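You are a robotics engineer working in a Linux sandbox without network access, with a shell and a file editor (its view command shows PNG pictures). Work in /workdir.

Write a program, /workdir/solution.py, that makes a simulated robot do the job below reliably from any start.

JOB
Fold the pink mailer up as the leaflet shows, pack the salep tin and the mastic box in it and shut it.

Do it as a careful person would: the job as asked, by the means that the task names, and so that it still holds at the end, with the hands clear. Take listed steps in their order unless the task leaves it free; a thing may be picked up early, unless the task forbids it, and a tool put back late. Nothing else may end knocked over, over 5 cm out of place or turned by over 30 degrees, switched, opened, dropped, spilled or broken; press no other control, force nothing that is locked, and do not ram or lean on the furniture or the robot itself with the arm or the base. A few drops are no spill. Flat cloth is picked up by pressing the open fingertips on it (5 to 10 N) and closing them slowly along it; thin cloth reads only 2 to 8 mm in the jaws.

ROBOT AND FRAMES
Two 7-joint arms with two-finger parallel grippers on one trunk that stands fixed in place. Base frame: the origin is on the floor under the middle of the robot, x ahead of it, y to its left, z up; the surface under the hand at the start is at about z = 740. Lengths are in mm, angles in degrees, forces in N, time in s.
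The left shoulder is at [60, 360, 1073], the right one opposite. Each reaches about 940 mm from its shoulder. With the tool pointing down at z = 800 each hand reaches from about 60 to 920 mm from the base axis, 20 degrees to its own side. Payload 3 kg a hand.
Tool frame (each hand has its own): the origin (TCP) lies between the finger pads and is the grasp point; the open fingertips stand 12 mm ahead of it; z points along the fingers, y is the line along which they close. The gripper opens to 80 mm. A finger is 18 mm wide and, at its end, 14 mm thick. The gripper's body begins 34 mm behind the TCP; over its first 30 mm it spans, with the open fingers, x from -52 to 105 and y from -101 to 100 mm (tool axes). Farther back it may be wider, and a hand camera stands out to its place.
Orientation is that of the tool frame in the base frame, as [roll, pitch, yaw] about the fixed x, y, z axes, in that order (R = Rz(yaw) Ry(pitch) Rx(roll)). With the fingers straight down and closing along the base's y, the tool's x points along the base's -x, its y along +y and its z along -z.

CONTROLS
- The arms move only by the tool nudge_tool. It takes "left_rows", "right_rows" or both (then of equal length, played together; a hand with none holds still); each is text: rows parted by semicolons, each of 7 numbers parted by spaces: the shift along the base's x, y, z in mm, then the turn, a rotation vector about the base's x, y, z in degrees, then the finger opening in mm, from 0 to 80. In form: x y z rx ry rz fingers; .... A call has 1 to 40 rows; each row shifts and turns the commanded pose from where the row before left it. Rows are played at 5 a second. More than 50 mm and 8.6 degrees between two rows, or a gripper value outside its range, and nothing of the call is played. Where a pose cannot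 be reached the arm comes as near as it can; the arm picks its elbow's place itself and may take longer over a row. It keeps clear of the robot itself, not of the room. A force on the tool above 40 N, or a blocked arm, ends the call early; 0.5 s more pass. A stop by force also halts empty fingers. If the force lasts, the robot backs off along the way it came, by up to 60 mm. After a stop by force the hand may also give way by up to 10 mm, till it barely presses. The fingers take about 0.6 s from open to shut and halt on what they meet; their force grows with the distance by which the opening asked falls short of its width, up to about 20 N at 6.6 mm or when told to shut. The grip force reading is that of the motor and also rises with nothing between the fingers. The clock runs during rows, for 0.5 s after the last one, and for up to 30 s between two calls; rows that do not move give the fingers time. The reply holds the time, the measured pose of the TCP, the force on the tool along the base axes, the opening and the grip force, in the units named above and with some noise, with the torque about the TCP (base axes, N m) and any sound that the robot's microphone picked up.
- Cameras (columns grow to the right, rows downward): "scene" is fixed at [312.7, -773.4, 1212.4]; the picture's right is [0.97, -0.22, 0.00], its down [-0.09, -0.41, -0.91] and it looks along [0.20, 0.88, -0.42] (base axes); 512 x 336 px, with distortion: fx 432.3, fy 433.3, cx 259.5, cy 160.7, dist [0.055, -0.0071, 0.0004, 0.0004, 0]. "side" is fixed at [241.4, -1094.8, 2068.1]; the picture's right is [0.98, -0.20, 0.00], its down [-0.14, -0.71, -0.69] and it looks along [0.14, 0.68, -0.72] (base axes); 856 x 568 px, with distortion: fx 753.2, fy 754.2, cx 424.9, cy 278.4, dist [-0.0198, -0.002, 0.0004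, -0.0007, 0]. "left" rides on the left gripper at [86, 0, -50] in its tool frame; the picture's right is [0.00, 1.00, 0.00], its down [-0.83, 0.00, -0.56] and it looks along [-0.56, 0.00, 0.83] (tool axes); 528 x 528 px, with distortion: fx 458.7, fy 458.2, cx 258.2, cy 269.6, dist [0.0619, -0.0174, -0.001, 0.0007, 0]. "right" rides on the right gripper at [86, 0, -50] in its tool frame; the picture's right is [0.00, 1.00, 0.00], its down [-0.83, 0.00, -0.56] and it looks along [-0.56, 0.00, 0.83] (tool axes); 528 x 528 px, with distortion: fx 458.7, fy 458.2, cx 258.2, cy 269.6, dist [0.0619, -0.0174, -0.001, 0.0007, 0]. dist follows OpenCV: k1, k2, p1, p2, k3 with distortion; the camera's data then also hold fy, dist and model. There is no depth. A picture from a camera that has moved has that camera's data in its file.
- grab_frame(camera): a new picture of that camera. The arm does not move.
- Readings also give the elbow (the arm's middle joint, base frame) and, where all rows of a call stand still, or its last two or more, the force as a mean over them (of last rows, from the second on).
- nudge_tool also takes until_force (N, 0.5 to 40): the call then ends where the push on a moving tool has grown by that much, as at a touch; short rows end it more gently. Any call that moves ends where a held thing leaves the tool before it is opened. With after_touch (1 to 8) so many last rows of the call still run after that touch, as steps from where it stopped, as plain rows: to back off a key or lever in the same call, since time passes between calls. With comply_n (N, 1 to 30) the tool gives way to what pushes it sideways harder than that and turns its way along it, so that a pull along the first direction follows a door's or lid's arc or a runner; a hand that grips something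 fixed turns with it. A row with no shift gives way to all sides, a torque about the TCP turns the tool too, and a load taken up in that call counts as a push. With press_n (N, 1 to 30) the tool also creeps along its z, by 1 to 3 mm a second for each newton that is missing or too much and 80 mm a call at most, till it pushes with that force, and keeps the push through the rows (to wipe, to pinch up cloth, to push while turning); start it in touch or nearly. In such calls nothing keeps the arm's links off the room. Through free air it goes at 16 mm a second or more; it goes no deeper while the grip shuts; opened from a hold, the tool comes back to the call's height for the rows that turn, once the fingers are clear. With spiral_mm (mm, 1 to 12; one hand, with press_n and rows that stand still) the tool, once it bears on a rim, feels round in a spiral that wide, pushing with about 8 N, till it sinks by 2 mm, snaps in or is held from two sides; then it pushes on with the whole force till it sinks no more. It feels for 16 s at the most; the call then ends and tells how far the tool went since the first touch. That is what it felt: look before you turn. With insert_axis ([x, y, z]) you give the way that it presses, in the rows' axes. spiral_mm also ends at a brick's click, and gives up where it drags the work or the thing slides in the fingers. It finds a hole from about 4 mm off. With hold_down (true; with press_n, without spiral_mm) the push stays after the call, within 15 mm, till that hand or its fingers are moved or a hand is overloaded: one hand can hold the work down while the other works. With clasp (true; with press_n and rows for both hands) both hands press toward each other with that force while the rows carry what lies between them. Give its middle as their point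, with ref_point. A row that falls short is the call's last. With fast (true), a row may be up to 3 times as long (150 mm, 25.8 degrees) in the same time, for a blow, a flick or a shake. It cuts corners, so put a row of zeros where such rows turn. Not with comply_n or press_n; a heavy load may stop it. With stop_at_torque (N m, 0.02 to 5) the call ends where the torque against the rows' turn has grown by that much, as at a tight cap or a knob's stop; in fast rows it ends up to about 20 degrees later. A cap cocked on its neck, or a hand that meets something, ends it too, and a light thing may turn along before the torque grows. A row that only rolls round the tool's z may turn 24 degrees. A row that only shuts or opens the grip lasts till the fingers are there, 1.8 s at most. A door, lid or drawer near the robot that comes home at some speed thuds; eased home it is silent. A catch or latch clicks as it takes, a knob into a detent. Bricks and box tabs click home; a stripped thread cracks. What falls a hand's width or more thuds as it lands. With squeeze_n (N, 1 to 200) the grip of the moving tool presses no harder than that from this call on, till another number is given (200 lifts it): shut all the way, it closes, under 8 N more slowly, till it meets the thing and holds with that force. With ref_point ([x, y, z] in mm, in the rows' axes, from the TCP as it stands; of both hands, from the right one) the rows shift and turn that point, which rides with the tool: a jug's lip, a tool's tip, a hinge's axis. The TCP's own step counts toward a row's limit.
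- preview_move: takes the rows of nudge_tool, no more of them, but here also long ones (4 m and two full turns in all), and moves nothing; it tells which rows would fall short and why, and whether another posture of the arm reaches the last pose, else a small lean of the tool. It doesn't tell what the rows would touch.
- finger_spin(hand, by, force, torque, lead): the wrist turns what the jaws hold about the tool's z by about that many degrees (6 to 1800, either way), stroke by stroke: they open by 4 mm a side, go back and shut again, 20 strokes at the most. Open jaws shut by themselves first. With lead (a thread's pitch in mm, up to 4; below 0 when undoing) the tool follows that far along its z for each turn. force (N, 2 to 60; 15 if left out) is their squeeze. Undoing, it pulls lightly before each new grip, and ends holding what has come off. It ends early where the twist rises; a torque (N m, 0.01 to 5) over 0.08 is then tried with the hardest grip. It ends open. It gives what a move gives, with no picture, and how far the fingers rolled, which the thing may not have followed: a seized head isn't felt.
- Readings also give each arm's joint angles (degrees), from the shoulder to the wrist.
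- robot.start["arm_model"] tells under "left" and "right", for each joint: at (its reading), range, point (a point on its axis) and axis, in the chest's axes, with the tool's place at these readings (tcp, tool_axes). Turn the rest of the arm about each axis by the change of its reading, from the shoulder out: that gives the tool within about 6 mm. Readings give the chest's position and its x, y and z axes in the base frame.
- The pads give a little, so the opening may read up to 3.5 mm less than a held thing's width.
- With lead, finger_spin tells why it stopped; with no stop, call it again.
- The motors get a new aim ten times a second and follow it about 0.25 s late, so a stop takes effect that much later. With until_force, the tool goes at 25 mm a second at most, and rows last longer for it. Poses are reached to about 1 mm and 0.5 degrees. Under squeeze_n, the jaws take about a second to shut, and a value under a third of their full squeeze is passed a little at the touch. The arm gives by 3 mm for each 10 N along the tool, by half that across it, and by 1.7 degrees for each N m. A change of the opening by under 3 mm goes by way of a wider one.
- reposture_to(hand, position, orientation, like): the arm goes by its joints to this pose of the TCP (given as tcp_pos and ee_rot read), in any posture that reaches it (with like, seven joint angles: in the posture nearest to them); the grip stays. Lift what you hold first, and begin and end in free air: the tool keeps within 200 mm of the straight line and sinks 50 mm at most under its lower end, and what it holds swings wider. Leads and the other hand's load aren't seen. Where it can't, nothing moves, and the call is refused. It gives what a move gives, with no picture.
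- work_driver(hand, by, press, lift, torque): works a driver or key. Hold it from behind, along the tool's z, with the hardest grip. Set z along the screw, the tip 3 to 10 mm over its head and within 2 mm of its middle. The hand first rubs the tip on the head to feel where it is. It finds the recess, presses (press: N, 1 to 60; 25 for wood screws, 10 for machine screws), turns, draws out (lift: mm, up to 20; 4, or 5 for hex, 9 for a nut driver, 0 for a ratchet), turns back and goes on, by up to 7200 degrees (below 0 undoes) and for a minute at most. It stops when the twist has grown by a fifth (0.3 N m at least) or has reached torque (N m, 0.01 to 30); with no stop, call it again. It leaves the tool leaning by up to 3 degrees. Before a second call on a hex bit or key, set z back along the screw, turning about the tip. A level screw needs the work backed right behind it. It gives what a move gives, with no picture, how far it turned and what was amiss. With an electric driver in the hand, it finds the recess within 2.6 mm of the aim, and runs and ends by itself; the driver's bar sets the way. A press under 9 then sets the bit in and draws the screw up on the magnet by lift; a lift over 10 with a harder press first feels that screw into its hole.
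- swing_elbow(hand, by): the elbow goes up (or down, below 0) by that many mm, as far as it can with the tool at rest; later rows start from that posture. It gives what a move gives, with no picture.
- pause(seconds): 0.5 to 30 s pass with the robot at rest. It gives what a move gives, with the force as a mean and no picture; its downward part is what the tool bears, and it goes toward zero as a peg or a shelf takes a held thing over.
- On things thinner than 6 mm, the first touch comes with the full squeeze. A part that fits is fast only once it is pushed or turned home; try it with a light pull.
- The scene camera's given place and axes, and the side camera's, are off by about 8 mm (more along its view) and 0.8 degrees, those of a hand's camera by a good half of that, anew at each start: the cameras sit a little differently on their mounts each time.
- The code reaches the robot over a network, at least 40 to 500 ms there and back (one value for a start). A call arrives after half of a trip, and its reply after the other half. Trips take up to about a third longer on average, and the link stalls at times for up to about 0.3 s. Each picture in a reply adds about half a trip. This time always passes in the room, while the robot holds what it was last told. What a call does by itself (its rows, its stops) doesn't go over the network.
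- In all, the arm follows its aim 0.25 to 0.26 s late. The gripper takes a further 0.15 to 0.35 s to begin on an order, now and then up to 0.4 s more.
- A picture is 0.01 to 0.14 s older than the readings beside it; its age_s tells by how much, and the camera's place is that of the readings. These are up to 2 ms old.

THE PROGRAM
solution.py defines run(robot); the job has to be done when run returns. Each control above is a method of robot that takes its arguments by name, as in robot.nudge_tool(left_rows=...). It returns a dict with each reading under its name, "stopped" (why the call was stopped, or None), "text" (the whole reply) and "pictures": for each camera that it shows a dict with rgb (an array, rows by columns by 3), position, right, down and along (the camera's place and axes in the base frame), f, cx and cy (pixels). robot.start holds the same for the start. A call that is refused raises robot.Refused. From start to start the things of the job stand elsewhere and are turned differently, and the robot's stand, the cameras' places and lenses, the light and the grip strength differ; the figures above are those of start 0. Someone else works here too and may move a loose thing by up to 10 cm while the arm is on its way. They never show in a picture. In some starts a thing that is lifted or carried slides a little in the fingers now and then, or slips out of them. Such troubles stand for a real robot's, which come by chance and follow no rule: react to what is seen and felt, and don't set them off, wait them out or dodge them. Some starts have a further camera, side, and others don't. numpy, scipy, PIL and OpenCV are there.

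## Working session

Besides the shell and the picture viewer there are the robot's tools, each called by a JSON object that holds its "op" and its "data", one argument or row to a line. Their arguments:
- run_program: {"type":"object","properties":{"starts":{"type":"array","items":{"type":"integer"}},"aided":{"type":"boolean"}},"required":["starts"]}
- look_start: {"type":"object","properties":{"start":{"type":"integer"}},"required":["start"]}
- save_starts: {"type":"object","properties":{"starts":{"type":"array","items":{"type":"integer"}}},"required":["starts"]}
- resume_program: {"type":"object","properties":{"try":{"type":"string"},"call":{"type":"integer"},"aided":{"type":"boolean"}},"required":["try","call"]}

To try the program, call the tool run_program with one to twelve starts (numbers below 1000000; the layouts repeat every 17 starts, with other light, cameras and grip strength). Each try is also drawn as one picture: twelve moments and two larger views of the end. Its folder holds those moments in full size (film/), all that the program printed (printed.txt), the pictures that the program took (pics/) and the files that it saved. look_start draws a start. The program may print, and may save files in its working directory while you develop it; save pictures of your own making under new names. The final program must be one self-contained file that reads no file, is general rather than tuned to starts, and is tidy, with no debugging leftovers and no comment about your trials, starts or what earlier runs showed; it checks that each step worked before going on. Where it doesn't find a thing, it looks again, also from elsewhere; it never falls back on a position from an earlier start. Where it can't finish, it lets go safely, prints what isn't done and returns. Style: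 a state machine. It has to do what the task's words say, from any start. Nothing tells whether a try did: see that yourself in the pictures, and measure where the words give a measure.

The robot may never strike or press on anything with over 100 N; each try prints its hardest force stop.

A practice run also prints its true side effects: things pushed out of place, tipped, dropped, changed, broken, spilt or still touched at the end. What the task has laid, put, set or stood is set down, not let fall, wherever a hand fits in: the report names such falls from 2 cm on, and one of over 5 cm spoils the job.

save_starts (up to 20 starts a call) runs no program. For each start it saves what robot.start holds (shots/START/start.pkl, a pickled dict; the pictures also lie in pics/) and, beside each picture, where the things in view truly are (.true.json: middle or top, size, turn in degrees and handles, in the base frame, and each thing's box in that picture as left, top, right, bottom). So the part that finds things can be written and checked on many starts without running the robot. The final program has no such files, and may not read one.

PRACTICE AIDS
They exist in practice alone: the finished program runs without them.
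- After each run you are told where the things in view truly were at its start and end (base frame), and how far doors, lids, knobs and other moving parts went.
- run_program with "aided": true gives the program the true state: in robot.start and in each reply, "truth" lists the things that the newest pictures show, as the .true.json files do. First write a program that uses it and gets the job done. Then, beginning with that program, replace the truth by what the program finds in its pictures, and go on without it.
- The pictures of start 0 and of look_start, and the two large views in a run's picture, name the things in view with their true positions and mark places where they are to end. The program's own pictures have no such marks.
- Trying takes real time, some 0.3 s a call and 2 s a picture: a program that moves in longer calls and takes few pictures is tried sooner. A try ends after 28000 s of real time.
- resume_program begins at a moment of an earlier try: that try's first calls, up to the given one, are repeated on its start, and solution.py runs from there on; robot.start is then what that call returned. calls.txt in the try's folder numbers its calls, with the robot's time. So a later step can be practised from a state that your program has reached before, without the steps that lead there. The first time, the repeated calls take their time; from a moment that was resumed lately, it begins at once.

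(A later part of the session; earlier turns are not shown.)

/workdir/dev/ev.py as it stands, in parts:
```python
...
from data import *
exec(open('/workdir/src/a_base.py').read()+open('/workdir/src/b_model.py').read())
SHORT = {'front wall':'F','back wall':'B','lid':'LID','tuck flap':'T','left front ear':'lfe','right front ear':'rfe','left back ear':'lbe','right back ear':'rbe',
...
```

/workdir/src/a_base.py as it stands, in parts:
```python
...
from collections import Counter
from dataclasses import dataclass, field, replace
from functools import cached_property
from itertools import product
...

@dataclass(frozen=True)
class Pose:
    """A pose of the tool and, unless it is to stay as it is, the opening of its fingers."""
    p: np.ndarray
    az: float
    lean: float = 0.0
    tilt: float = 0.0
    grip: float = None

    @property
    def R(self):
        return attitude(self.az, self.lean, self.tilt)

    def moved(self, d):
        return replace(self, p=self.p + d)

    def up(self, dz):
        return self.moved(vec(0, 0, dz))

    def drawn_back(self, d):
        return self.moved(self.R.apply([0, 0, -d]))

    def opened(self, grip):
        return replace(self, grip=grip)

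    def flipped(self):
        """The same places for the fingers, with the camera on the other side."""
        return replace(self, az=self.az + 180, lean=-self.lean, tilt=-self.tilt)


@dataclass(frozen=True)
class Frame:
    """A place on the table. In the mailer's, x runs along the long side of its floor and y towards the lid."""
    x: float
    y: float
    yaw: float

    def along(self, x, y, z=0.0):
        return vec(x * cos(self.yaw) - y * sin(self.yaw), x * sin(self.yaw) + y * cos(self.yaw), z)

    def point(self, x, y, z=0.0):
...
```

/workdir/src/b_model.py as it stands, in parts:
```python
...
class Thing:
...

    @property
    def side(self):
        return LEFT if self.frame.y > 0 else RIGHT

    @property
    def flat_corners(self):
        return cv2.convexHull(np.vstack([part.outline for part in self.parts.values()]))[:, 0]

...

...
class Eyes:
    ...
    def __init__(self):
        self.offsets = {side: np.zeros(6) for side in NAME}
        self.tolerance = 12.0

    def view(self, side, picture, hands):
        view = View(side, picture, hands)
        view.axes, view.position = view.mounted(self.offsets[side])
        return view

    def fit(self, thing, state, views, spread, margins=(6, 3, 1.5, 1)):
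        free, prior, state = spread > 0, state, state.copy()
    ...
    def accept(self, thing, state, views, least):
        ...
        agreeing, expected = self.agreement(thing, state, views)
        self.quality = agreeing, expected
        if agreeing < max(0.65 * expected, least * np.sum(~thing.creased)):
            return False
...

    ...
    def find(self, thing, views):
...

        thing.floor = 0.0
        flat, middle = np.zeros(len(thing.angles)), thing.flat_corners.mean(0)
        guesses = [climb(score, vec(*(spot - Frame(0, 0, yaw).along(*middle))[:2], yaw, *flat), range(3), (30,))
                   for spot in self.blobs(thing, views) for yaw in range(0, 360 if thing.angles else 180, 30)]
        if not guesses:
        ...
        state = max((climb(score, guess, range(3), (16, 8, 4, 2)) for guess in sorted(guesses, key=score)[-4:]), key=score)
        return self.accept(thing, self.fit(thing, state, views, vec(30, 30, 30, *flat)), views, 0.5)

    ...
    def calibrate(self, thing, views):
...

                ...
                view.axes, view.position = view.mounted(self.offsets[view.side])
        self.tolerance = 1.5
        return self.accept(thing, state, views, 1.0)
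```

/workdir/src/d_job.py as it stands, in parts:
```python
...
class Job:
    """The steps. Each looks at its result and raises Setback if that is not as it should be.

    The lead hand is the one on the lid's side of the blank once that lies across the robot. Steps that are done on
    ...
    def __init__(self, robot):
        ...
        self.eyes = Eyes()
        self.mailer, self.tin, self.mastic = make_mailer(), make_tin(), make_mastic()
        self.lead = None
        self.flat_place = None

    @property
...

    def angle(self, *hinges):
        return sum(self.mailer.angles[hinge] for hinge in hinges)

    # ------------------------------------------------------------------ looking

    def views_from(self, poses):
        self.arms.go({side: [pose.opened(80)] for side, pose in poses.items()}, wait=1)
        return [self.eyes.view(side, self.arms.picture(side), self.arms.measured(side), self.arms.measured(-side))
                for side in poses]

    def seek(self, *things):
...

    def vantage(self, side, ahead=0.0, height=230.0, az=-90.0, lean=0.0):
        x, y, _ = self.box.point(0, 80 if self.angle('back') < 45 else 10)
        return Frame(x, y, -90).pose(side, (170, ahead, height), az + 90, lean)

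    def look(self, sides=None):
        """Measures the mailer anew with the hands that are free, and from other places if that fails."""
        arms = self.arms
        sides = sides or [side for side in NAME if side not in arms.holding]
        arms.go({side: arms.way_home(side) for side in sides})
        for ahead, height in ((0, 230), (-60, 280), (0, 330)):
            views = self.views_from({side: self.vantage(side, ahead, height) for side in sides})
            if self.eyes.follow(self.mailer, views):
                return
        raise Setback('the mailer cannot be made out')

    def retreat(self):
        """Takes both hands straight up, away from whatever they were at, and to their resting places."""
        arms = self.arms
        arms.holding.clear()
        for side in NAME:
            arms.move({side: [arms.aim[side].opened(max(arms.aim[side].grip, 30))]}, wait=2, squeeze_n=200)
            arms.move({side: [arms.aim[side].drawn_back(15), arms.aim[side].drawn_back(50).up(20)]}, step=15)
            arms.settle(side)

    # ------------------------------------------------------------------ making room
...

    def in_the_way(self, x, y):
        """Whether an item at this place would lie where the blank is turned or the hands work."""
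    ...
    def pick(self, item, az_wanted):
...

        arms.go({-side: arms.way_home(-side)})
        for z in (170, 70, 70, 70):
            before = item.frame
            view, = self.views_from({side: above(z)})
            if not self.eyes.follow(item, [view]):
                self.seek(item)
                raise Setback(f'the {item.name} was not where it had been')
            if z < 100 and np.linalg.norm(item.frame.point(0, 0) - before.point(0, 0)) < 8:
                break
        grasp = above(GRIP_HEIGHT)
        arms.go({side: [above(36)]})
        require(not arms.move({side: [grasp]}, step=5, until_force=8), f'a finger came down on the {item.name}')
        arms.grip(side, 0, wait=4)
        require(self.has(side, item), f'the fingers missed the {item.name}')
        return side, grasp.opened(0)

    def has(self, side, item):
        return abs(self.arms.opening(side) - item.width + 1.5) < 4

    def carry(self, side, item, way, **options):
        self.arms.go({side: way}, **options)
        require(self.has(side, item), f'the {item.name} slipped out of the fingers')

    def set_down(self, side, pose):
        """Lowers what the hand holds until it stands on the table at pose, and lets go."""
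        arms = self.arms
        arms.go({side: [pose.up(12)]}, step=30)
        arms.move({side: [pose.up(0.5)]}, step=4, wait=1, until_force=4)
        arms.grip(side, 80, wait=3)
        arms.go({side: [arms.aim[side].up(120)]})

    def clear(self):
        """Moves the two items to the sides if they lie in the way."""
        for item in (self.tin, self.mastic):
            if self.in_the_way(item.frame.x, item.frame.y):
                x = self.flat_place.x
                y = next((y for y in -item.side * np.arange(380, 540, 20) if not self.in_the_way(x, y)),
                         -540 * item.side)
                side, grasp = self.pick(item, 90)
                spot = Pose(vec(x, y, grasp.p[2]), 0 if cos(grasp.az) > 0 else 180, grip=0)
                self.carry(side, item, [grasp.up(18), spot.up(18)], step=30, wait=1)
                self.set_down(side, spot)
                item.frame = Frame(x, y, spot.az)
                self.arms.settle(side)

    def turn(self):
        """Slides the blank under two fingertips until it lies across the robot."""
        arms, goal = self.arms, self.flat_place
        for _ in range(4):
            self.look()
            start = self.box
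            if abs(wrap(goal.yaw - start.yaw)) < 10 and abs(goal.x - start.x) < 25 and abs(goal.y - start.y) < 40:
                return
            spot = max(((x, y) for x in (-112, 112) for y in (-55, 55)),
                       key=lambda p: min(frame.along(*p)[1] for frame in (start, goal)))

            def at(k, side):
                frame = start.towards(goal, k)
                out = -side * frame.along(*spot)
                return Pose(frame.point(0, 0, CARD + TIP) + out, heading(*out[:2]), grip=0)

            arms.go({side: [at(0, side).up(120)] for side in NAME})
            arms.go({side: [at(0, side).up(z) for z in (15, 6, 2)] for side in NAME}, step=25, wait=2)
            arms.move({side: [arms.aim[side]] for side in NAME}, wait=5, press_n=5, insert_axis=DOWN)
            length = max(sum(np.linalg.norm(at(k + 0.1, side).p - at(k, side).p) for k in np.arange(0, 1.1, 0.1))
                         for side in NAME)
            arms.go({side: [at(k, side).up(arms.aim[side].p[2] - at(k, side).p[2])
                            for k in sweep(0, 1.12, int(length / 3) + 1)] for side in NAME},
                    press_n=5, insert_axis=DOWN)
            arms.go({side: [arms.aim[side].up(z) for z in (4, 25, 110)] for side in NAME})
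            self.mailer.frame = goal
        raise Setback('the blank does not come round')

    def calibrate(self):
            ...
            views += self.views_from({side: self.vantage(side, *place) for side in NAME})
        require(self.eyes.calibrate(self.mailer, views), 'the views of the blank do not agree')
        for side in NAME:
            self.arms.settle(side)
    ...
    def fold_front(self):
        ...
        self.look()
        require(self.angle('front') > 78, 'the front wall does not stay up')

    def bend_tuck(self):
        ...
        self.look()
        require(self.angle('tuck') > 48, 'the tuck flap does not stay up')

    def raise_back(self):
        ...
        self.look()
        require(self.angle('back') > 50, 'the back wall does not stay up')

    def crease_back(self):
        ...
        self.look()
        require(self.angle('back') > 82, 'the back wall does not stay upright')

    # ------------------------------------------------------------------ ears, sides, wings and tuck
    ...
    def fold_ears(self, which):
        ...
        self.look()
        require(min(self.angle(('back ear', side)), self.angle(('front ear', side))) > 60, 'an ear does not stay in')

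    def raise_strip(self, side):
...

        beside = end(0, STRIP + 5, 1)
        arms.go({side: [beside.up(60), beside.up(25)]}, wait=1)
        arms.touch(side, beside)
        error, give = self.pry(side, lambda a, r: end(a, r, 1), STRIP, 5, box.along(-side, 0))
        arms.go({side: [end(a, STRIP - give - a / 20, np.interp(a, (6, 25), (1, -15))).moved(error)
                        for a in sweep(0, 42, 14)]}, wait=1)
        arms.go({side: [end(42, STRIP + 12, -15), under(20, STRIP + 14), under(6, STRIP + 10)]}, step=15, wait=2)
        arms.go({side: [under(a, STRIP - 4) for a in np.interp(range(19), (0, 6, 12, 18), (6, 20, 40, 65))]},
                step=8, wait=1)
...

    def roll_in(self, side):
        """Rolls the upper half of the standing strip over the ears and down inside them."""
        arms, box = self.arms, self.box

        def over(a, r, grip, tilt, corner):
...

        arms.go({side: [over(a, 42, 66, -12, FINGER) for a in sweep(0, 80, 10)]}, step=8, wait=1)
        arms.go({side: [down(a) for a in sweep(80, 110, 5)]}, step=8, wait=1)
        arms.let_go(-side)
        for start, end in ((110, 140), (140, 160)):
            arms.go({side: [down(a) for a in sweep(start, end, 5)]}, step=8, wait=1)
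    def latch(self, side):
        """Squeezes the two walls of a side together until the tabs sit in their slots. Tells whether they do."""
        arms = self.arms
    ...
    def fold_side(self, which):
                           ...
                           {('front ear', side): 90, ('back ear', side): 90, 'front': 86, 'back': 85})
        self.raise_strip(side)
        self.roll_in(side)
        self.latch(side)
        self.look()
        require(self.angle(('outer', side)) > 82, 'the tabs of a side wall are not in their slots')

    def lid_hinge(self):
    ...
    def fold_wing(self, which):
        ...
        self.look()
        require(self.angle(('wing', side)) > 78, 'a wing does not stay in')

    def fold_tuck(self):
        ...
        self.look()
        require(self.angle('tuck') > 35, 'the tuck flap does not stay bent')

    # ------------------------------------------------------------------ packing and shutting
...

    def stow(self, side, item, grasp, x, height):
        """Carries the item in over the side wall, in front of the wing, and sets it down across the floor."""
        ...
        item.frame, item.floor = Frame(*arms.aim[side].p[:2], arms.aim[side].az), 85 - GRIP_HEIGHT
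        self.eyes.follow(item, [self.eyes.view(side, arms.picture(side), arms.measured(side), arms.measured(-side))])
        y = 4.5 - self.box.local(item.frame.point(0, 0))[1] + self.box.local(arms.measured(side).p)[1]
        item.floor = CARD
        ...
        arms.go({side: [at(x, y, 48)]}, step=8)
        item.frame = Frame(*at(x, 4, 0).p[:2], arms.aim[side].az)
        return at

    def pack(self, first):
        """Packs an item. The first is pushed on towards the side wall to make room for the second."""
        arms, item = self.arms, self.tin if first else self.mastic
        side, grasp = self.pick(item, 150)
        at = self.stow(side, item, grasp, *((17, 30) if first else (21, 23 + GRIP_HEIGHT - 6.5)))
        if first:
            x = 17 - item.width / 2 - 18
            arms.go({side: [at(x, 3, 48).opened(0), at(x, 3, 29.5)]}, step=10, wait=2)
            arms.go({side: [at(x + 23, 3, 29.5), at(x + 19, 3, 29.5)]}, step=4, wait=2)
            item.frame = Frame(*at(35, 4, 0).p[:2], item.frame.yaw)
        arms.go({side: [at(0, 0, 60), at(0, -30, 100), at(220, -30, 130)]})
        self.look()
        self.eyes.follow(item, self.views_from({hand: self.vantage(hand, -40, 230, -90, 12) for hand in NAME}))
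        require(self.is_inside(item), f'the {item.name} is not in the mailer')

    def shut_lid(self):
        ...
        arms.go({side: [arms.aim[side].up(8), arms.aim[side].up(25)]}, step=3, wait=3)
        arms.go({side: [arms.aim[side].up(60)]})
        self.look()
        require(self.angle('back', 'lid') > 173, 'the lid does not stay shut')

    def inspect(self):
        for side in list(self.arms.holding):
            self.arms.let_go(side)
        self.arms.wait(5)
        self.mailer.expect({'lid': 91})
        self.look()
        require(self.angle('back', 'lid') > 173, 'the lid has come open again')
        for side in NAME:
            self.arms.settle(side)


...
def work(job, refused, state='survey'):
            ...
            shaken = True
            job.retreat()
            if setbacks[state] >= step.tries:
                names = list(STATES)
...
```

```bash
cd /workdir; mkdir -p old; cp -r src old/src_0640; python3 - <<'E'
import re
def sub(path, pairs):
    s=open(path).read()
    for a,b in pairs:
        assert s.count(a)==1,(s.count(a),a)
        s=s.replace(a,b)
    open(path,'w').write(s)

sub('src/a_base.py',[("from dataclasses import dataclass, field, replace\n","from collections.abc import Callable\nfrom contextlib import suppress\nfrom dataclasses import dataclass, replace\n")])

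sub('src/b_model.py',[
("""        self.offsets = {side: np.zeros(6) for side in NAME}
        self.tolerance = 12.0

""","""        self.offsets = dict.fromkeys(NAME, np.zeros(6))
        self.calibrated = False

    @property
    def tolerance(self):
        return 1.5 if self.calibrated else 12.0

"""),
("""        view = View(side, picture, hands)
        view.axes, view.position = view.mounted(self.offsets[side])
        return view
""","""        view = View(side, picture, hands)
        if self.calibrated:
            view.axes, view.position = view.mounted(self.offsets[side])
        return view
"""),
("        self.quality = agreeing, expected\n",""),
("""        \"\"\"Searches the views for a thing that lies flat on the table, wherever that is.\"\"\"""","""        \"\"\"Searches the views for a thing, wherever it is, with its creases as they were last seen.\"\"\""""),
("""        flat, middle = np.zeros(len(thing.angles)), thing.flat_corners.mean(0)
        guesses = [climb(score, vec(*(spot - Frame(0, 0, yaw).along(*middle))[:2], yaw, *flat), range(3), (30,))
""","""        angles, middle = vec(*thing.angles.values()), thing.flat_corners.mean(0)
        guesses = [climb(score, vec(*(spot - Frame(0, 0, yaw).along(*middle))[:2], yaw, *angles), range(3), (30,))
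"""),
("vec(30, 30, 30, *flat)), views, 0.5)","vec(30, 30, 30, *0 * angles)), views, 0.5)"),
("""        self.tolerance = 1.5
        return self.accept(thing, state, views, 1.0)
""","""        self.calibrated = True
        self.calibrated = self.accept(thing, state, views, 1.0)
"""),
])

sub('src/d_job.py',[
("""    \"\"\"The steps. Each looks at its result and raises Setback if that is not as it should be.
""","""    \"\"\"The steps. Each ends with a look at its result, and raises Setback if something goes wrong on the way.
"""),
("""        self.mailer, self.tin, self.mastic = make_mailer(), make_tin(), make_mastic()
        self.lead = None
        self.flat_place = None
""","""        self.mailer = make_mailer()
        self.tin, self.mastic = make_item('salep tin', 'teal', 95, 56, 3), make_item('mastic box', 'yellow', 80, 50)
        self.lead = None
        self.flat_place = None
        self.load = None
"""),
("""    def angle(self, *hinges):
        return sum(self.mailer.angles[hinge] for hinge in hinges)
""","""    @property
    def lid_is_up(self):
        return self.angle('back') > 45

    def angle(self, *hinges):
        return sum(self.mailer.angles[hinge] for hinge in hinges)
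"""),
("""    def views_from(self, poses):
        self.arms.go({side: [pose.opened(80)] for side, pose in poses.items()}, wait=1)
        return [self.eyes.view(side, self.arms.picture(side), self.arms.measured(side), self.arms.measured(-side))
                for side in poses]
""","""    def view(self, side):
        hands = {hand: self.arms.measured(hand).opened(self.arms.opening(hand)) for hand in NAME}
        return self.eyes.view(side, self.arms.picture(side), hands)

    def views_from(self, poses):
        self.arms.go({side: [pose.opened(80)] for side, pose in poses.items()}, wait=2)
        return [self.view(side) for side in poses]

    def sees(self, thing, poses):
        views = self.views_from(poses)
        return self.eyes.follow(thing, views) or self.eyes.find(thing, views)
"""),
("""    def vantage(self, side, ahead=0.0, height=230.0, az=-90.0, lean=0.0):
        x, y, _ = self.box.point(0, 80 if self.angle('back') < 45 else 10)
""","""    def vantage(self, side, ahead, height, az=-90.0, lean=0.0):
        x, y, _ = self.box.point(0, 10 if self.lid_is_up else 80)
"""),
("""        for ahead, height in ((0, 230), (-60, 280), (0, 330)):
            views = self.views_from({side: self.vantage(side, ahead, height) for side in sides})
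            if self.eyes.follow(self.mailer, views):
                return
        raise Setback('the mailer cannot be made out')

    def retreat(self):
        \"\"\"Takes both hands straight up, away from whatever they were at, and to their resting places.\"\"\"
        arms = self.arms
        arms.holding.clear()
        for side in NAME:
            arms.move({side: [arms.aim[side].opened(max(arms.aim[side].grip, 30))]}, wait=2, squeeze_n=200)
            arms.move({side: [arms.aim[side].drawn_back(15), arms.aim[side].drawn_back(50).up(20)]}, step=15)
            arms.settle(side)
""","""        for ahead, height in ((0, 270 if self.lid_is_up else 230), (-60, 290), (0, 330)):
            if self.sees(self.mailer, {side: self.vantage(side, ahead, height) for side in sides}):
                return
        raise Setback('the mailer cannot be made out')

    def trace(self, side, item):
        \"\"\"Looks for an item that has left the hand: in the mailer, and then on the table.\"\"\"
        self.load = None
        if self.lid_is_up:
            self.arms.go({hand: self.arms.way_home(hand) for hand in NAME})
            for x in (0, 60):
                inside = self.box.pose(side, (x, 13, 280), -90, 15)
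                self.arms.go({side: [self.box.pose(side, (200, 0, 280), -90)]})
                seen = self.sees(item, {side: inside})
                self.arms.go({side: [self.box.pose(side, (200, 0, 280), -90)]})
                if seen:
                    return
        self.seek(item)

    # ------------------------------------------------------------------ after a setback

    def retreat(self):
        \"\"\"Puts back what is being carried and takes both hands away from their work to their resting places.\"\"\"
        arms = self.arms
        arms.holding.clear()
        if self.load and self.has(*self.load[:2]):
            side, _, grasp = self.load
            height = 95 - GRIP_HEIGHT if self.lid_is_up else 18
            arms.move({side: [arms.aim[side].up(grasp.p[2] + height - arms.aim[side].p[2]), grasp.up(height)]}, step=30)
            self.set_down(side, grasp)
        for side in NAME:
            arms.move({side: [arms.aim[side].opened(max(arms.aim[side].grip, 30))]}, wait=2, squeeze_n=200)
            arms.move({side: [arms.aim[side].drawn_back(15), arms.aim[side].drawn_back(50).up(20)]}, step=15)
            arms.settle(side)

    def recover(self):
        self.retreat()
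        if self.mailer.frame:
            self.look()
        if self.load:
            self.trace(*self.load[:2])
"""),
# pick
("""        arms.go({-side: arms.way_home(-side)})
        for z in (170, 70, 70, 70):
            before = item.frame
            view, = self.views_from({side: above(z)})
            if not self.eyes.follow(item, [view]):
                self.seek(item)
                raise Setback(f'the {item.name} was not where it had been')
            if z < 100 and np.linalg.norm(item.frame.point(0, 0) - before.point(0, 0)) < 8:
                break
        grasp = above(GRIP_HEIGHT)
        arms.go({side: [above(36)]})
        require(not arms.move({side: [grasp]}, step=5, until_force=8), f'a finger came down on the {item.name}')
        arms.grip(side, 0, wait=4)
        require(self.has(side, item), f'the fingers missed the {item.name}')
        return side, grasp.opened(0)
""","""        arms.go({-side: arms.way_home(-side)})
        height = 170
        for _ in range(8):
            before = item.frame.point(0, 0)
            if not self.sees(item, {side: above(height)}):
                if height > 70:
                    self.seek(item)
                    arms.settle(-side)
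                height = 170
            elif self.lid_is_up and abs(self.box.local(item.frame.point(0, 0))[0]) < 195:
                self.draw_away(side, item)
                height = 170
            elif height > 70 or np.linalg.norm(item.frame.point(0, 0) - before) > 8:
                height = 70
            else:
                break
        else:
            raise Setback(f'the {item.name} does not stay in view')
        grasp = above(GRIP_HEIGHT).opened(0)
        arms.go({side: [above(36)]})
        require(not arms.move({side: [grasp.opened(80)]}, step=5, until_force=8), f'a finger came down on the {item.name}')
        self.load = side, item, grasp
        arms.grip(side, 0, wait=4)
        require(self.has(side, item), f'the fingers missed the {item.name}')
        return side, grasp

    def draw_away(self, side, item):
        \"\"\"Slides an item under a fingertip from beside the mailer to where the hand has room to take it.\"\"\"
        arms = self.arms
        x, y, _ = self.box.local(item.frame.point(0, 0))
        require(not self.is_inside(item), f'the {item.name} cannot be reached')
        top = self.box.pose(side, (side * x, y, ITEM_HEIGHT), -90, 0, -15, 0, ref=(0, -FINGER, TIP))
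        out = self.box.along(side * 230 - x, 0)
        arms.go({side: [top.up(80).moved(out), top.up(50), top.up(15)]}, step=30)
        arms.move({side: [top.up(2)]}, step=4, until_force=5)
        arms.move({side: [arms.aim[side]]}, wait=5, press_n=4, insert_axis=DOWN)
        arms.go({side: [arms.aim[side].moved(out)]}, step=4, press_n=4, insert_axis=DOWN)
        arms.go({side: [arms.aim[side].up(z) for z in (4, 25, 110)]})
        item.frame = Frame(*(item.frame.point(0, 0) + out)[:2], item.frame.yaw)
"""),
("""                item.frame = Frame(x, y, spot.az)
                self.arms.settle(side)

    def turn(self):
        \"\"\"Slides the blank under two fingertips until it lies across the robot.\"\"\"
        arms, goal = self.arms, self.flat_place
        for _ in range(4):
            self.look()
            start = self.box
            if abs(wrap(goal.yaw - start.yaw)) < 10 and abs(goal.x - start.x) < 25 and abs(goal.y - start.y) < 40:
                return
            spot = max(((x, y) for x in (-112, 112) for y in (-55, 55)),
                       key=lambda p: min(frame.along(*p)[1] for frame in (start, goal)))

            def at(k, side):
                frame = start.towards(goal, k)
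                out = -side * frame.along(*spot)
                return Pose(frame.point(0, 0, CARD + TIP) + out, heading(*out[:2]), grip=0)

            arms.go({side: [at(0, side).up(120)] for side in NAME})
            arms.go({side: [at(0, side).up(z) for z in (15, 6, 2)] for side in NAME}, step=25, wait=2)
            arms.move({side: [arms.aim[side]] for side in NAME}, wait=5, press_n=5, insert_axis=DOWN)
            length = max(sum(np.linalg.norm(at(k + 0.1, side).p - at(k, side).p) for k in np.arange(0, 1.1, 0.1))
                         for side in NAME)
            arms.go({side: [at(k, side).up(arms.aim[side].p[2] - at(k, side).p[2])
                            for k in sweep(0, 1.12, int(length / 3) + 1)] for side in NAME},
                    press_n=5, insert_axis=DOWN)
            arms.go({side: [arms.aim[side].up(z) for z in (4, 25, 110)] for side in NAME})
            self.mailer.frame = goal
        raise Setback('the blank does not come round')
""","""                item.frame, self.load = Frame(x, y, spot.az), None
                self.arms.settle(side)

    def lies_across(self):
        goal, box = self.flat_place, self.box
        return abs(wrap(goal.yaw - box.yaw)) < 10 and abs(goal.x - box.x) < 25 and abs(goal.y - box.y) < 40

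    def turn(self):
        \"\"\"Slides the blank under two fingertips until it lies across the robot.\"\"\"
        self.look()
        for _ in range(3):
            if not self.lies_across():
                self.slide(self.box, self.flat_place)
                self.look()

    def slide(self, start, goal):
        arms = self.arms
        spot = max(product((-112, 112), (-55, 55)), key=lambda p: min(frame.along(*p)[1] for frame in (start, goal)))

        def at(k, side):
            frame = start.towards(goal, k)
            out = -side * frame.along(*spot)
            return Pose(frame.point(0, 0, CARD + TIP) + out, heading(*out[:2]), grip=0)

        arms.go({side: [at(0, side).up(120)] for side in NAME})
        arms.go({side: [at(0, side).up(z) for z in (15, 6, 2)] for side in NAME}, step=25, wait=2)
        arms.move({side: [arms.aim[side]] for side in NAME}, wait=5, press_n=5, insert_axis=DOWN)
        length = max(sum(np.linalg.norm(at(k + 0.1, side).p - at(k, side).p) for k in np.arange(0, 1.1, 0.1))
                     for side in NAME)
        arms.go({side: [at(k, side).up(arms.aim[side].p[2] - at(k, side).p[2])
                        for k in sweep(0, 1.12, int(length / 3) + 1)] for side in NAME},
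                press_n=5, insert_axis=DOWN)
        arms.go({side: [arms.aim[side].up(z) for z in (4, 25, 110)] for side in NAME})
        self.mailer.frame = goal
"""),
("""        require(self.eyes.calibrate(self.mailer, views), 'the views of the blank do not agree')
""","""        self.eyes.calibrate(self.mailer, views)
"""),
("        require(self.angle('front') > 78, 'the front wall does not stay up')\n",""),
("        require(self.angle('tuck') > 48, 'the tuck flap does not stay up')\n",""),
("        require(self.angle('back') > 50, 'the back wall does not stay up')\n",""),
("        require(self.angle('back') > 82, 'the back wall does not stay upright')\n",""),
("""        require(min(self.angle(('back ear', side)), self.angle(('front ear', side))) > 60, 'an ear does not stay in')
""",""),
("        require(self.angle(('wing', side)) > 78, 'a wing does not stay in')\n",""),
("        require(self.angle('tuck') > 35, 'the tuck flap does not stay bent')\n",""),
("""        beside = end(0, STRIP + 5, 1)
        arms.go({side: [beside.up(60), beside.up(25)]}, wait=1)
        arms.touch(side, beside)
        error, give = self.pry(side, lambda a, r: end(a, r, 1), STRIP, 5, box.along(-side, 0))
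        arms.go({side: [end(a, STRIP - give - a / 20, np.interp(a, (6, 25), (1, -15))).moved(error)
                        for a in sweep(0, 42, 14)]}, wait=1)
        arms.go({side: [end(42, STRIP + 12, -15), under(20, STRIP + 14), under(6, STRIP + 10)]}, step=15, wait=2)
""","""        if self.angle(('outer', side)) < 12:
            beside = end(0, STRIP + 5, 1)
            arms.go({side: [beside.up(60), beside.up(25)]}, wait=1)
            arms.touch(side, beside)
            error, give = self.pry(side, lambda a, r: end(a, r, 1), STRIP, 5, box.along(-side, 0))
            arms.go({side: [end(a, STRIP - give - a / 20, np.interp(a, (6, 25), (1, -15))).moved(error)
                            for a in sweep(0, 42, 14)]}, wait=1)
            away = end(42, STRIP + 12, -15)
        else:
            error = 0
            away = under(20, STRIP + 14).up(80)
        arms.go({side: [away, under(20, STRIP + 14), under(6, STRIP + 10)]}, step=15, wait=2)
"""),
("""    def roll_in(self, side):
        \"\"\"Rolls the upper half of the standing strip over the ears and down inside them.\"\"\"
        arms, box = self.arms, self.box
""","""    def prop_up(self, side):
        \"\"\"Pushes a side wall that has sprung out upright with the outer finger, the inner one above its curl.\"\"\"
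        def behind(a, r=55, tilt=-40, grip=60):
            return self.box.pose(side, rim(HALF_X, r, a), -90, -12, tilt, grip, ref=(0, -grip / 2, TIP))

        start = self.angle(('outer', side)) - 14
        ready = behind(start).moved(self.box.along(25 * side, 0))
        self.arms.go({side: [ready.up(70), ready]}, step=30)
        self.arms.go({side: [behind(a) for a in np.linspace(start, 90, 10)]}, step=8)
        self.arms.go({side: [behind(89, 55 - 12 * k, 28 * k - 40, 60 - 10 * k) for k in sweep(0, 1, 6)]}, wait=1)

    def roll_in(self, side):
        \"\"\"Stands the strip of a side up and rolls its upper half over the ears and down inside them.\"\"\"
        arms, box = self.arms, self.box
"""),
("""        arms.go({side: [over(a, 42, 66, -12, FINGER) for a in sweep(0, 80, 10)]}, step=8, wait=1)
        arms.go({side: [down(a) for a in sweep(80, 110, 5)]}, step=8, wait=1)
        arms.let_go(-side)
""","""        if self.angle(('outer', side), ('top', side), ('inner', side)) > 130:
            self.prop_up(side)
        else:
            self.raise_strip(side)
            arms.go({side: [over(a, 42, 66, -12, FINGER) for a in sweep(0, 80, 10)]}, step=8, wait=1)
            arms.go({side: [down(a) for a in sweep(80, 110, 5)]}, step=8, wait=1)
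        arms.let_go(-side)
"""),
("until the tabs sit in their slots. Tells whether they do.","until the tabs sit in their slots."),
("""        self.raise_strip(side)
        self.roll_in(side)
        self.latch(side)
        self.look()
        require(self.angle(('outer', side)) > 82, 'the tabs of a side wall are not in their slots')
""","""        self.roll_in(side)
        self.latch(side)
        self.look()
"""),
("""        self.eyes.follow(item, [self.eyes.view(side, arms.picture(side), arms.measured(side), arms.measured(-side))])
""","""        self.eyes.follow(item, [self.view(side)])
"""),
("""    def pack(self, first):
        \"\"\"Packs an item. The first is pushed on towards the side wall to make room for the second.\"\"\"
        arms, item = self.arms, self.tin if first else self.mastic
        side, grasp = self.pick(item, 150)
        at = self.stow(side, item, grasp, *((17, 30) if first else (21, 23 + GRIP_HEIGHT - 6.5)))
        if first:
            x = 17 - item.width / 2 - 18
            arms.go({side: [at(x, 3, 48).opened(0), at(x, 3, 29.5)]}, step=10, wait=2)
            arms.go({side: [at(x + 23, 3, 29.5), at(x + 19, 3, 29.5)]}, step=4, wait=2)
            item.frame = Frame(*at(35, 4, 0).p[:2], item.frame.yaw)
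        arms.go({side: [at(0, 0, 60), at(0, -30, 100), at(220, -30, 130)]})
        self.look()
        self.eyes.follow(item, self.views_from({hand: self.vantage(hand, -40, 230, -90, 12) for hand in NAME}))
        require(self.is_inside(item), f'the {item.name} is not in the mailer')
""","""    def leave(self, side, item):
        self.arms.go({side: [self.over_floor(side, *at) for at in ((0, 0, 60), (0, -30, 100), (220, -30, 130))]})
        self.look()
        self.trace(side, item)

    def pack_tin(self):
        \"\"\"Sets the tin down in the mailer and pushes it on towards the side wall, to make room for the mastic box.\"\"\"
        side, grasp = self.pick(self.tin, 150)
        self.stow(side, self.tin, grasp, 17, 30)
        for way, step in ((((-29, 48), (-29, 29.5)), 10), (((-6, 29.5), (-10, 29.5)), 4)):
            self.arms.go({side: [self.over_floor(side, x, 3, z).opened(0) for x, z in way]}, step=step, wait=2)
        self.tin.frame = Frame(*self.box.point(35 * side, 4)[:2], self.tin.frame.yaw)
        self.leave(side, self.tin)

    def pack_mastic(self):
        side, grasp = self.pick(self.mastic, 150)
        tin_x = side * self.box.local(self.tin.frame.point(0, 0))[0]
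        self.stow(side, self.mastic, grasp, 21 if tin_x < 0 else -21, 33.5)
        self.leave(side, self.mastic)

    def reopen_lid(self):
        \"\"\"Gets under the tuck flap from the side and swings a lid that has come to rest half shut back up.\"\"\"
        arms, side = self.arms, self.lead
        self.get_ready(side, ELBOW_UP)
        box, hinge, start, tuck = self.box, self.lid_hinge(), self.angle('back', 'lid'), self.angle('tuck')

        def under(lid, x=60):
            flap = lid + tuck
            y, z = hinge + LID * vec(cos(lid), sin(lid)) + 28 * vec(cos(flap), sin(flap)) + 17 * vec(-sin(flap), cos(flap))
            return box.pose(side, (x, y, z), 0, -66, grip=0, ref=(0, 0, TIP))

        self.mailer.expect({'back': 84, 'lid': -12, 'tuck': tuck})
        arms.go({side: [under(start + 4, 170).up(60), under(start + 4, 125)]})
        arms.go({side: [under(start + 4)]}, step=15)
        arms.go({side: [under(lid) for lid in sweep(start, 33, 20)]}, step=15, wait=25)
        arms.go({side: [under(lid) for lid in sweep(33, 85, 8)] + [under(85, 130)]}, step=15)
        self.look()
"""),
("""        arms = self.arms

        def at(x, y, z):
            return self.box.pose(side, (x, y, z), -90)

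        self.carry(side, item, [grasp.up(18), at(215, -30, 36)], step=30, wait=1)
""","""        arms, at = self.arms, partial(self.over_floor, side)
        self.carry(side, item, [grasp.up(18), at(215, -30, 36)], step=30, wait=1)
"""),
("""    def stow(self, side, item, grasp, x, height):""","""    def over_floor(self, side, x, y, z):
        return self.box.pose(side, (x, y, z), -90)

    def stow(self, side, item, grasp, x, height):"""),
("""        item.frame = Frame(*at(x, 4, 0).p[:2], arms.aim[side].az)
        return at
""","""        item.frame = Frame(*at(x, 4, 0).p[:2], arms.aim[side].az)
"""),
("""        arms.go({side: [arms.aim[side].up(60)]})
        self.look()
        require(self.angle('back', 'lid') > 173, 'the lid does not stay shut')

    def inspect(self):
        for side in list(self.arms.holding):
            self.arms.let_go(side)
        self.arms.wait(5)
        self.mailer.expect({'lid': 91})
        self.look()
        require(self.angle('back', 'lid') > 173, 'the lid has come open again')
        for side in NAME:
            self.arms.settle(side)
""","""        arms.go({side: [arms.aim[side].up(60)]})
        arms.let_go(-side)
        arms.wait(8)
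        self.look()

    def rest(self):
        for side in NAME:
            self.arms.settle(side)
"""),
])
sub('src/a_base.py',[("from functools import cached_property","from functools import cached_property, partial")])
s=open('src/d_job.py').read()
s=s[:s.index('@dataclass(frozen=True)\nclass State:')]+'''@dataclass(frozen=True)
class State:
    task: str
    action: Callable
    achieved: Callable
    then: str
    after_setback: str = None
    tries: int = 3


def folded(least, *hinges):
    """The check that each of these creases stays folded by more than least; ('wing', 1) is on the lead hand's side."""
    def achieved(job):
        return all(job.angle(h if isinstance(h, str) else (h[0], h[1] * job.lead)) > least for h in hinges)
    return achieved


STATES = {
    'survey': State('find the blank and the two items', Job.survey, lambda job: job.lead, 'clear'),
    'clear': State('move the items out of the way', Job.clear, lambda job: not job.obstacles(), 'turn', tries=6),
    'turn': State('turn the blank into place', Job.turn, Job.lies_across, 'calibrate'),
    'calibrate': State('calibrate the hand cameras', Job.calibrate, lambda job: job.eyes.calibrated, 'front'),
    'front': State('fold the front wall up', Job.fold_front, folded(78, 'front'), 'handle', tries=4),
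    'handle': State('bend the tuck flap up', Job.bend_tuck, folded(48, 'tuck'), 'back', tries=4),
    'back': State('fold the back wall up', Job.raise_back, folded(50, 'back'), 'crease'),
    'crease': State('crease the back wall', Job.crease_back, folded(82, 'back'), 'first ears'),
    'first ears': State('turn the first ears in', partial(Job.fold_ears, which=1),
                        folded(60, ('back ear', 1), ('front ear', 1)), 'second ears'),
    'second ears': State('turn the other ears in', partial(Job.fold_ears, which=-1),
                         folded(60, ('back ear', -1), ('front ear', -1)), 'first side'),
    'first side': State('fold the first side wall', partial(Job.fold_side, which=-1),
                        folded(82, ('outer', -1)), 'second side', tries=4),
    'second side': State('fold the other side wall', partial(Job.fold_side, which=1),
                         folded(82, ('outer', 1)), 'first wing', tries=4),
    'first wing': State('fold the first wing', partial(Job.fold_wing, which=1), folded(78, ('wing', 1)), 'second wing'),
    'second wing': State('fold the other wing', partial(Job.fold_wing, which=-1), folded(78, ('wing', -1)), 'tuck'),
    'tuck': State('fold the tuck flap', Job.fold_tuck, folded(40, 'tuck'), 'tin'),
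    'tin': State('pack the salep tin', Job.pack_tin, lambda job: job.is_inside(job.tin), 'mastic', tries=5),
    'mastic': State('pack the mastic box', Job.pack_mastic, lambda job: job.is_inside(job.mastic), 'shut', tries=5),
    'shut': State('shut the lid', Job.shut_lid, lambda job: job.angle('back', 'lid') > 170, 'done',
                  after_setback='reopen', tries=4),
    'reopen': State('open the lid for another try', Job.reopen_lid,
                    lambda job: not 100 < job.angle('back', 'lid') <= 170, 'tuck'),
}


def work(job, refused, state='survey'):
    """Runs the states. One that is entered anew after a setback is passed over if its aim is seen to be achieved."""
    setbacks, visited = Counter(), set()
    shaken = False
    while state != 'done':
        step = STATES[state]
        try:
            if shaken:
                job.recover()
                shaken = False
            if not (state in visited and step.achieved(job)):
                visited.add(state)
                step.action(job)
                require(step.achieved(job), 'the look afterwards does not show it done')
            state = step.then
        except (Setback, refused) as why:
            print(f'Could not {step.task}: {why}.')
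            setbacks[state] += 1
            if setbacks[state] >= step.tries:
                break
            state, shaken = step.after_setback or state, True
    with suppress(Setback, refused):
        job.retreat() if shaken or state != 'done' else job.rest()
    left = []
    while state != 'done':
        left.append(STATES[state].task)
        state = STATES[state].then
    print(f'Not done: {"; ".join(left)}.' if left else 'The mailer is folded, packed and shut.')


def run(robot):
    work(Job(robot), robot.Refused)
'''
open('src/d_job.py','w').write(s)
sub('src/d_job.py',[
("""    def in_the_way(self, x, y):""","""    def obstacles(self):
        return [item for item in (self.tin, self.mastic) if self.in_the_way(item.frame.x, item.frame.y)]

    def in_the_way(self, x, y):"""),
("""        for item in (self.tin, self.mastic):
            if self.in_the_way(item.frame.x, item.frame.y):
                x = self.flat_place.x
                y = next((y for y in -item.side * np.arange(380, 540, 20) if not self.in_the_way(x, y)),
                         -540 * item.side)
                side, grasp = self.pick(item, 90)
                spot = Pose(vec(x, y, grasp.p[2]), 0 if cos(grasp.az) > 0 else 180, grip=0)
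                self.carry(side, item, [grasp.up(18), spot.up(18)], step=30, wait=1)
                self.set_down(side, spot)
                item.frame, self.load = Frame(x, y, spot.az), None
                self.arms.settle(side)
""","""        for item in self.obstacles():
            side, grasp = self.pick(item, 90)
            x = self.flat_place.x
            y = next(y for y in -side * np.arange(380, 800, 20) if not self.in_the_way(x, y))
            spot = Pose(vec(x, y, grasp.p[2]), 0 if cos(grasp.az) > 0 else 180, grip=0)
            self.carry(side, item, [grasp.up(18), spot.up(18)], step=30, wait=1)
            self.set_down(side, spot)
            item.frame, self.load = Frame(x, y, spot.az), None
            self.arms.settle(side)
"""),
("""    def rest(self):
        for side in NAME:
            self.arms.settle(side)
""","@@"),
("""        job.retreat() if shaken or state != 'done' else job.rest()
""","""        job.retreat()
"""),
])
s=open('src/d_job.py').read().replace("\n@@",""); open('src/d_job.py','w').write(s)
E
grep -n "def shut_lid" -A52 src/d_job.py | tail -22; python3 - <<'E'
import json,glob,numpy as np
exec(open('/workdir/src/a_base.py').read()+open('/workdir/src/b_model.py').read()+open('/workdir/src/c_arms.py').read()+open('/workdir/src/d_job.py').read())
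for s in range(17):
    T={}
    for f in glob.glob(f'/workdir/shots/{s}/pics/*.true.json'):
        for t in json.load(open(f))['things']: T[t['name']]=t
    j=Job.__new__(Job); j.mailer=make_mailer(); m=T['pink mailer']; j.mailer.frame=Frame(*m['centre'][:2],m['yaw']); j.seek=lambda *a:0; j.tin=j.mastic=0; j.survey()
    print(s,j.lead,j.flat_place.x,[(j.in_the_way(*T[n]['centre'][:2]),int(next(y for y in -side*np.arange(380,800,20) if not j.in_the_way(j.flat_place.x,y)))) for n,side in (('salep tin',-1),('mastic box',1))])
E
```

```text
717-            arms.go({side: [push(*cradle(*mark, 55)) for mark in through(a, b, steps=5)]}, step=4, wait=1)
718-        arms.go({side: [push(*mark, 55) for mark in through(cradle(166, 106, 15, 55)[:3], (168, 45, -20), (170, 28, -20), steps=10)]},
719-                step=4, wait=1)
720-        for lid in range(172, 192, 2):
721-            arms.go({side: [push(lid, 28, -15, 55)]}, step=4, wait=3)
722-            if arms.force(side)[2] > (9 if lid > 177 else 6):
723-                break
724-        arms.wait(8)
725-        arms.go({side: [arms.aim[side].up(8), arms.aim[side].up(25)]}, step=3, wait=3)
726-        arms.go({side: [arms.aim[side].up(60)]})
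727-        arms.let_go(-side)
728-        arms.wait(8)
729-        self.look()
730-
731-
732-# ---------------------------------------------------------------------------------------------- state machine
733-
734-@dataclass(frozen=True)
735-class State:
736-    task: str
737-    action: Callable
738-    achieved: Callable
0 1 530.0 [(np.False_, 420), (np.True_, -380)]
1 1 600.0 [(np.True_, 380), (np.False_, -380)]
2 1 600.0 [(np.False_, 380), (np.False_, -380)]
3 1 558.0 [(np.True_, 380), (np.True_, -380)]
4 -1 564.0 [(np.True_, 380), (np.True_, -380)]
5 1 547.0 [(np.True_, 380), (np.True_, -380)]
6 1 534.0 [(np.True_, 380), (np.False_, -380)]
7 1 586.0 [(np.False_, 380), (np.True_, -380)]
8 -1 600.0 [(np.False_, 380), (np.True_, -380)]
9 -1 530.0 [(np.True_, 380), (np.False_, -380)]
10 1 575.0 [(np.False_, 380), (np.True_, -380)]
11 -1 530.0 [(np.False_, 400), (np.True_, -380)]
12 1 530.0 [(np.True_, 380), (np.False_, -420)]
13 1 570.0 [(np.False_, 500), (np.True_, -380)]
14 -1 600.0 [(np.True_, 380), (np.True_, -380)]
15 1 599.0 [(np.True_, 380), (np.True_, -380)]
16 1 585.0 [(np.True_, 380), (np.True_, -380)]
```

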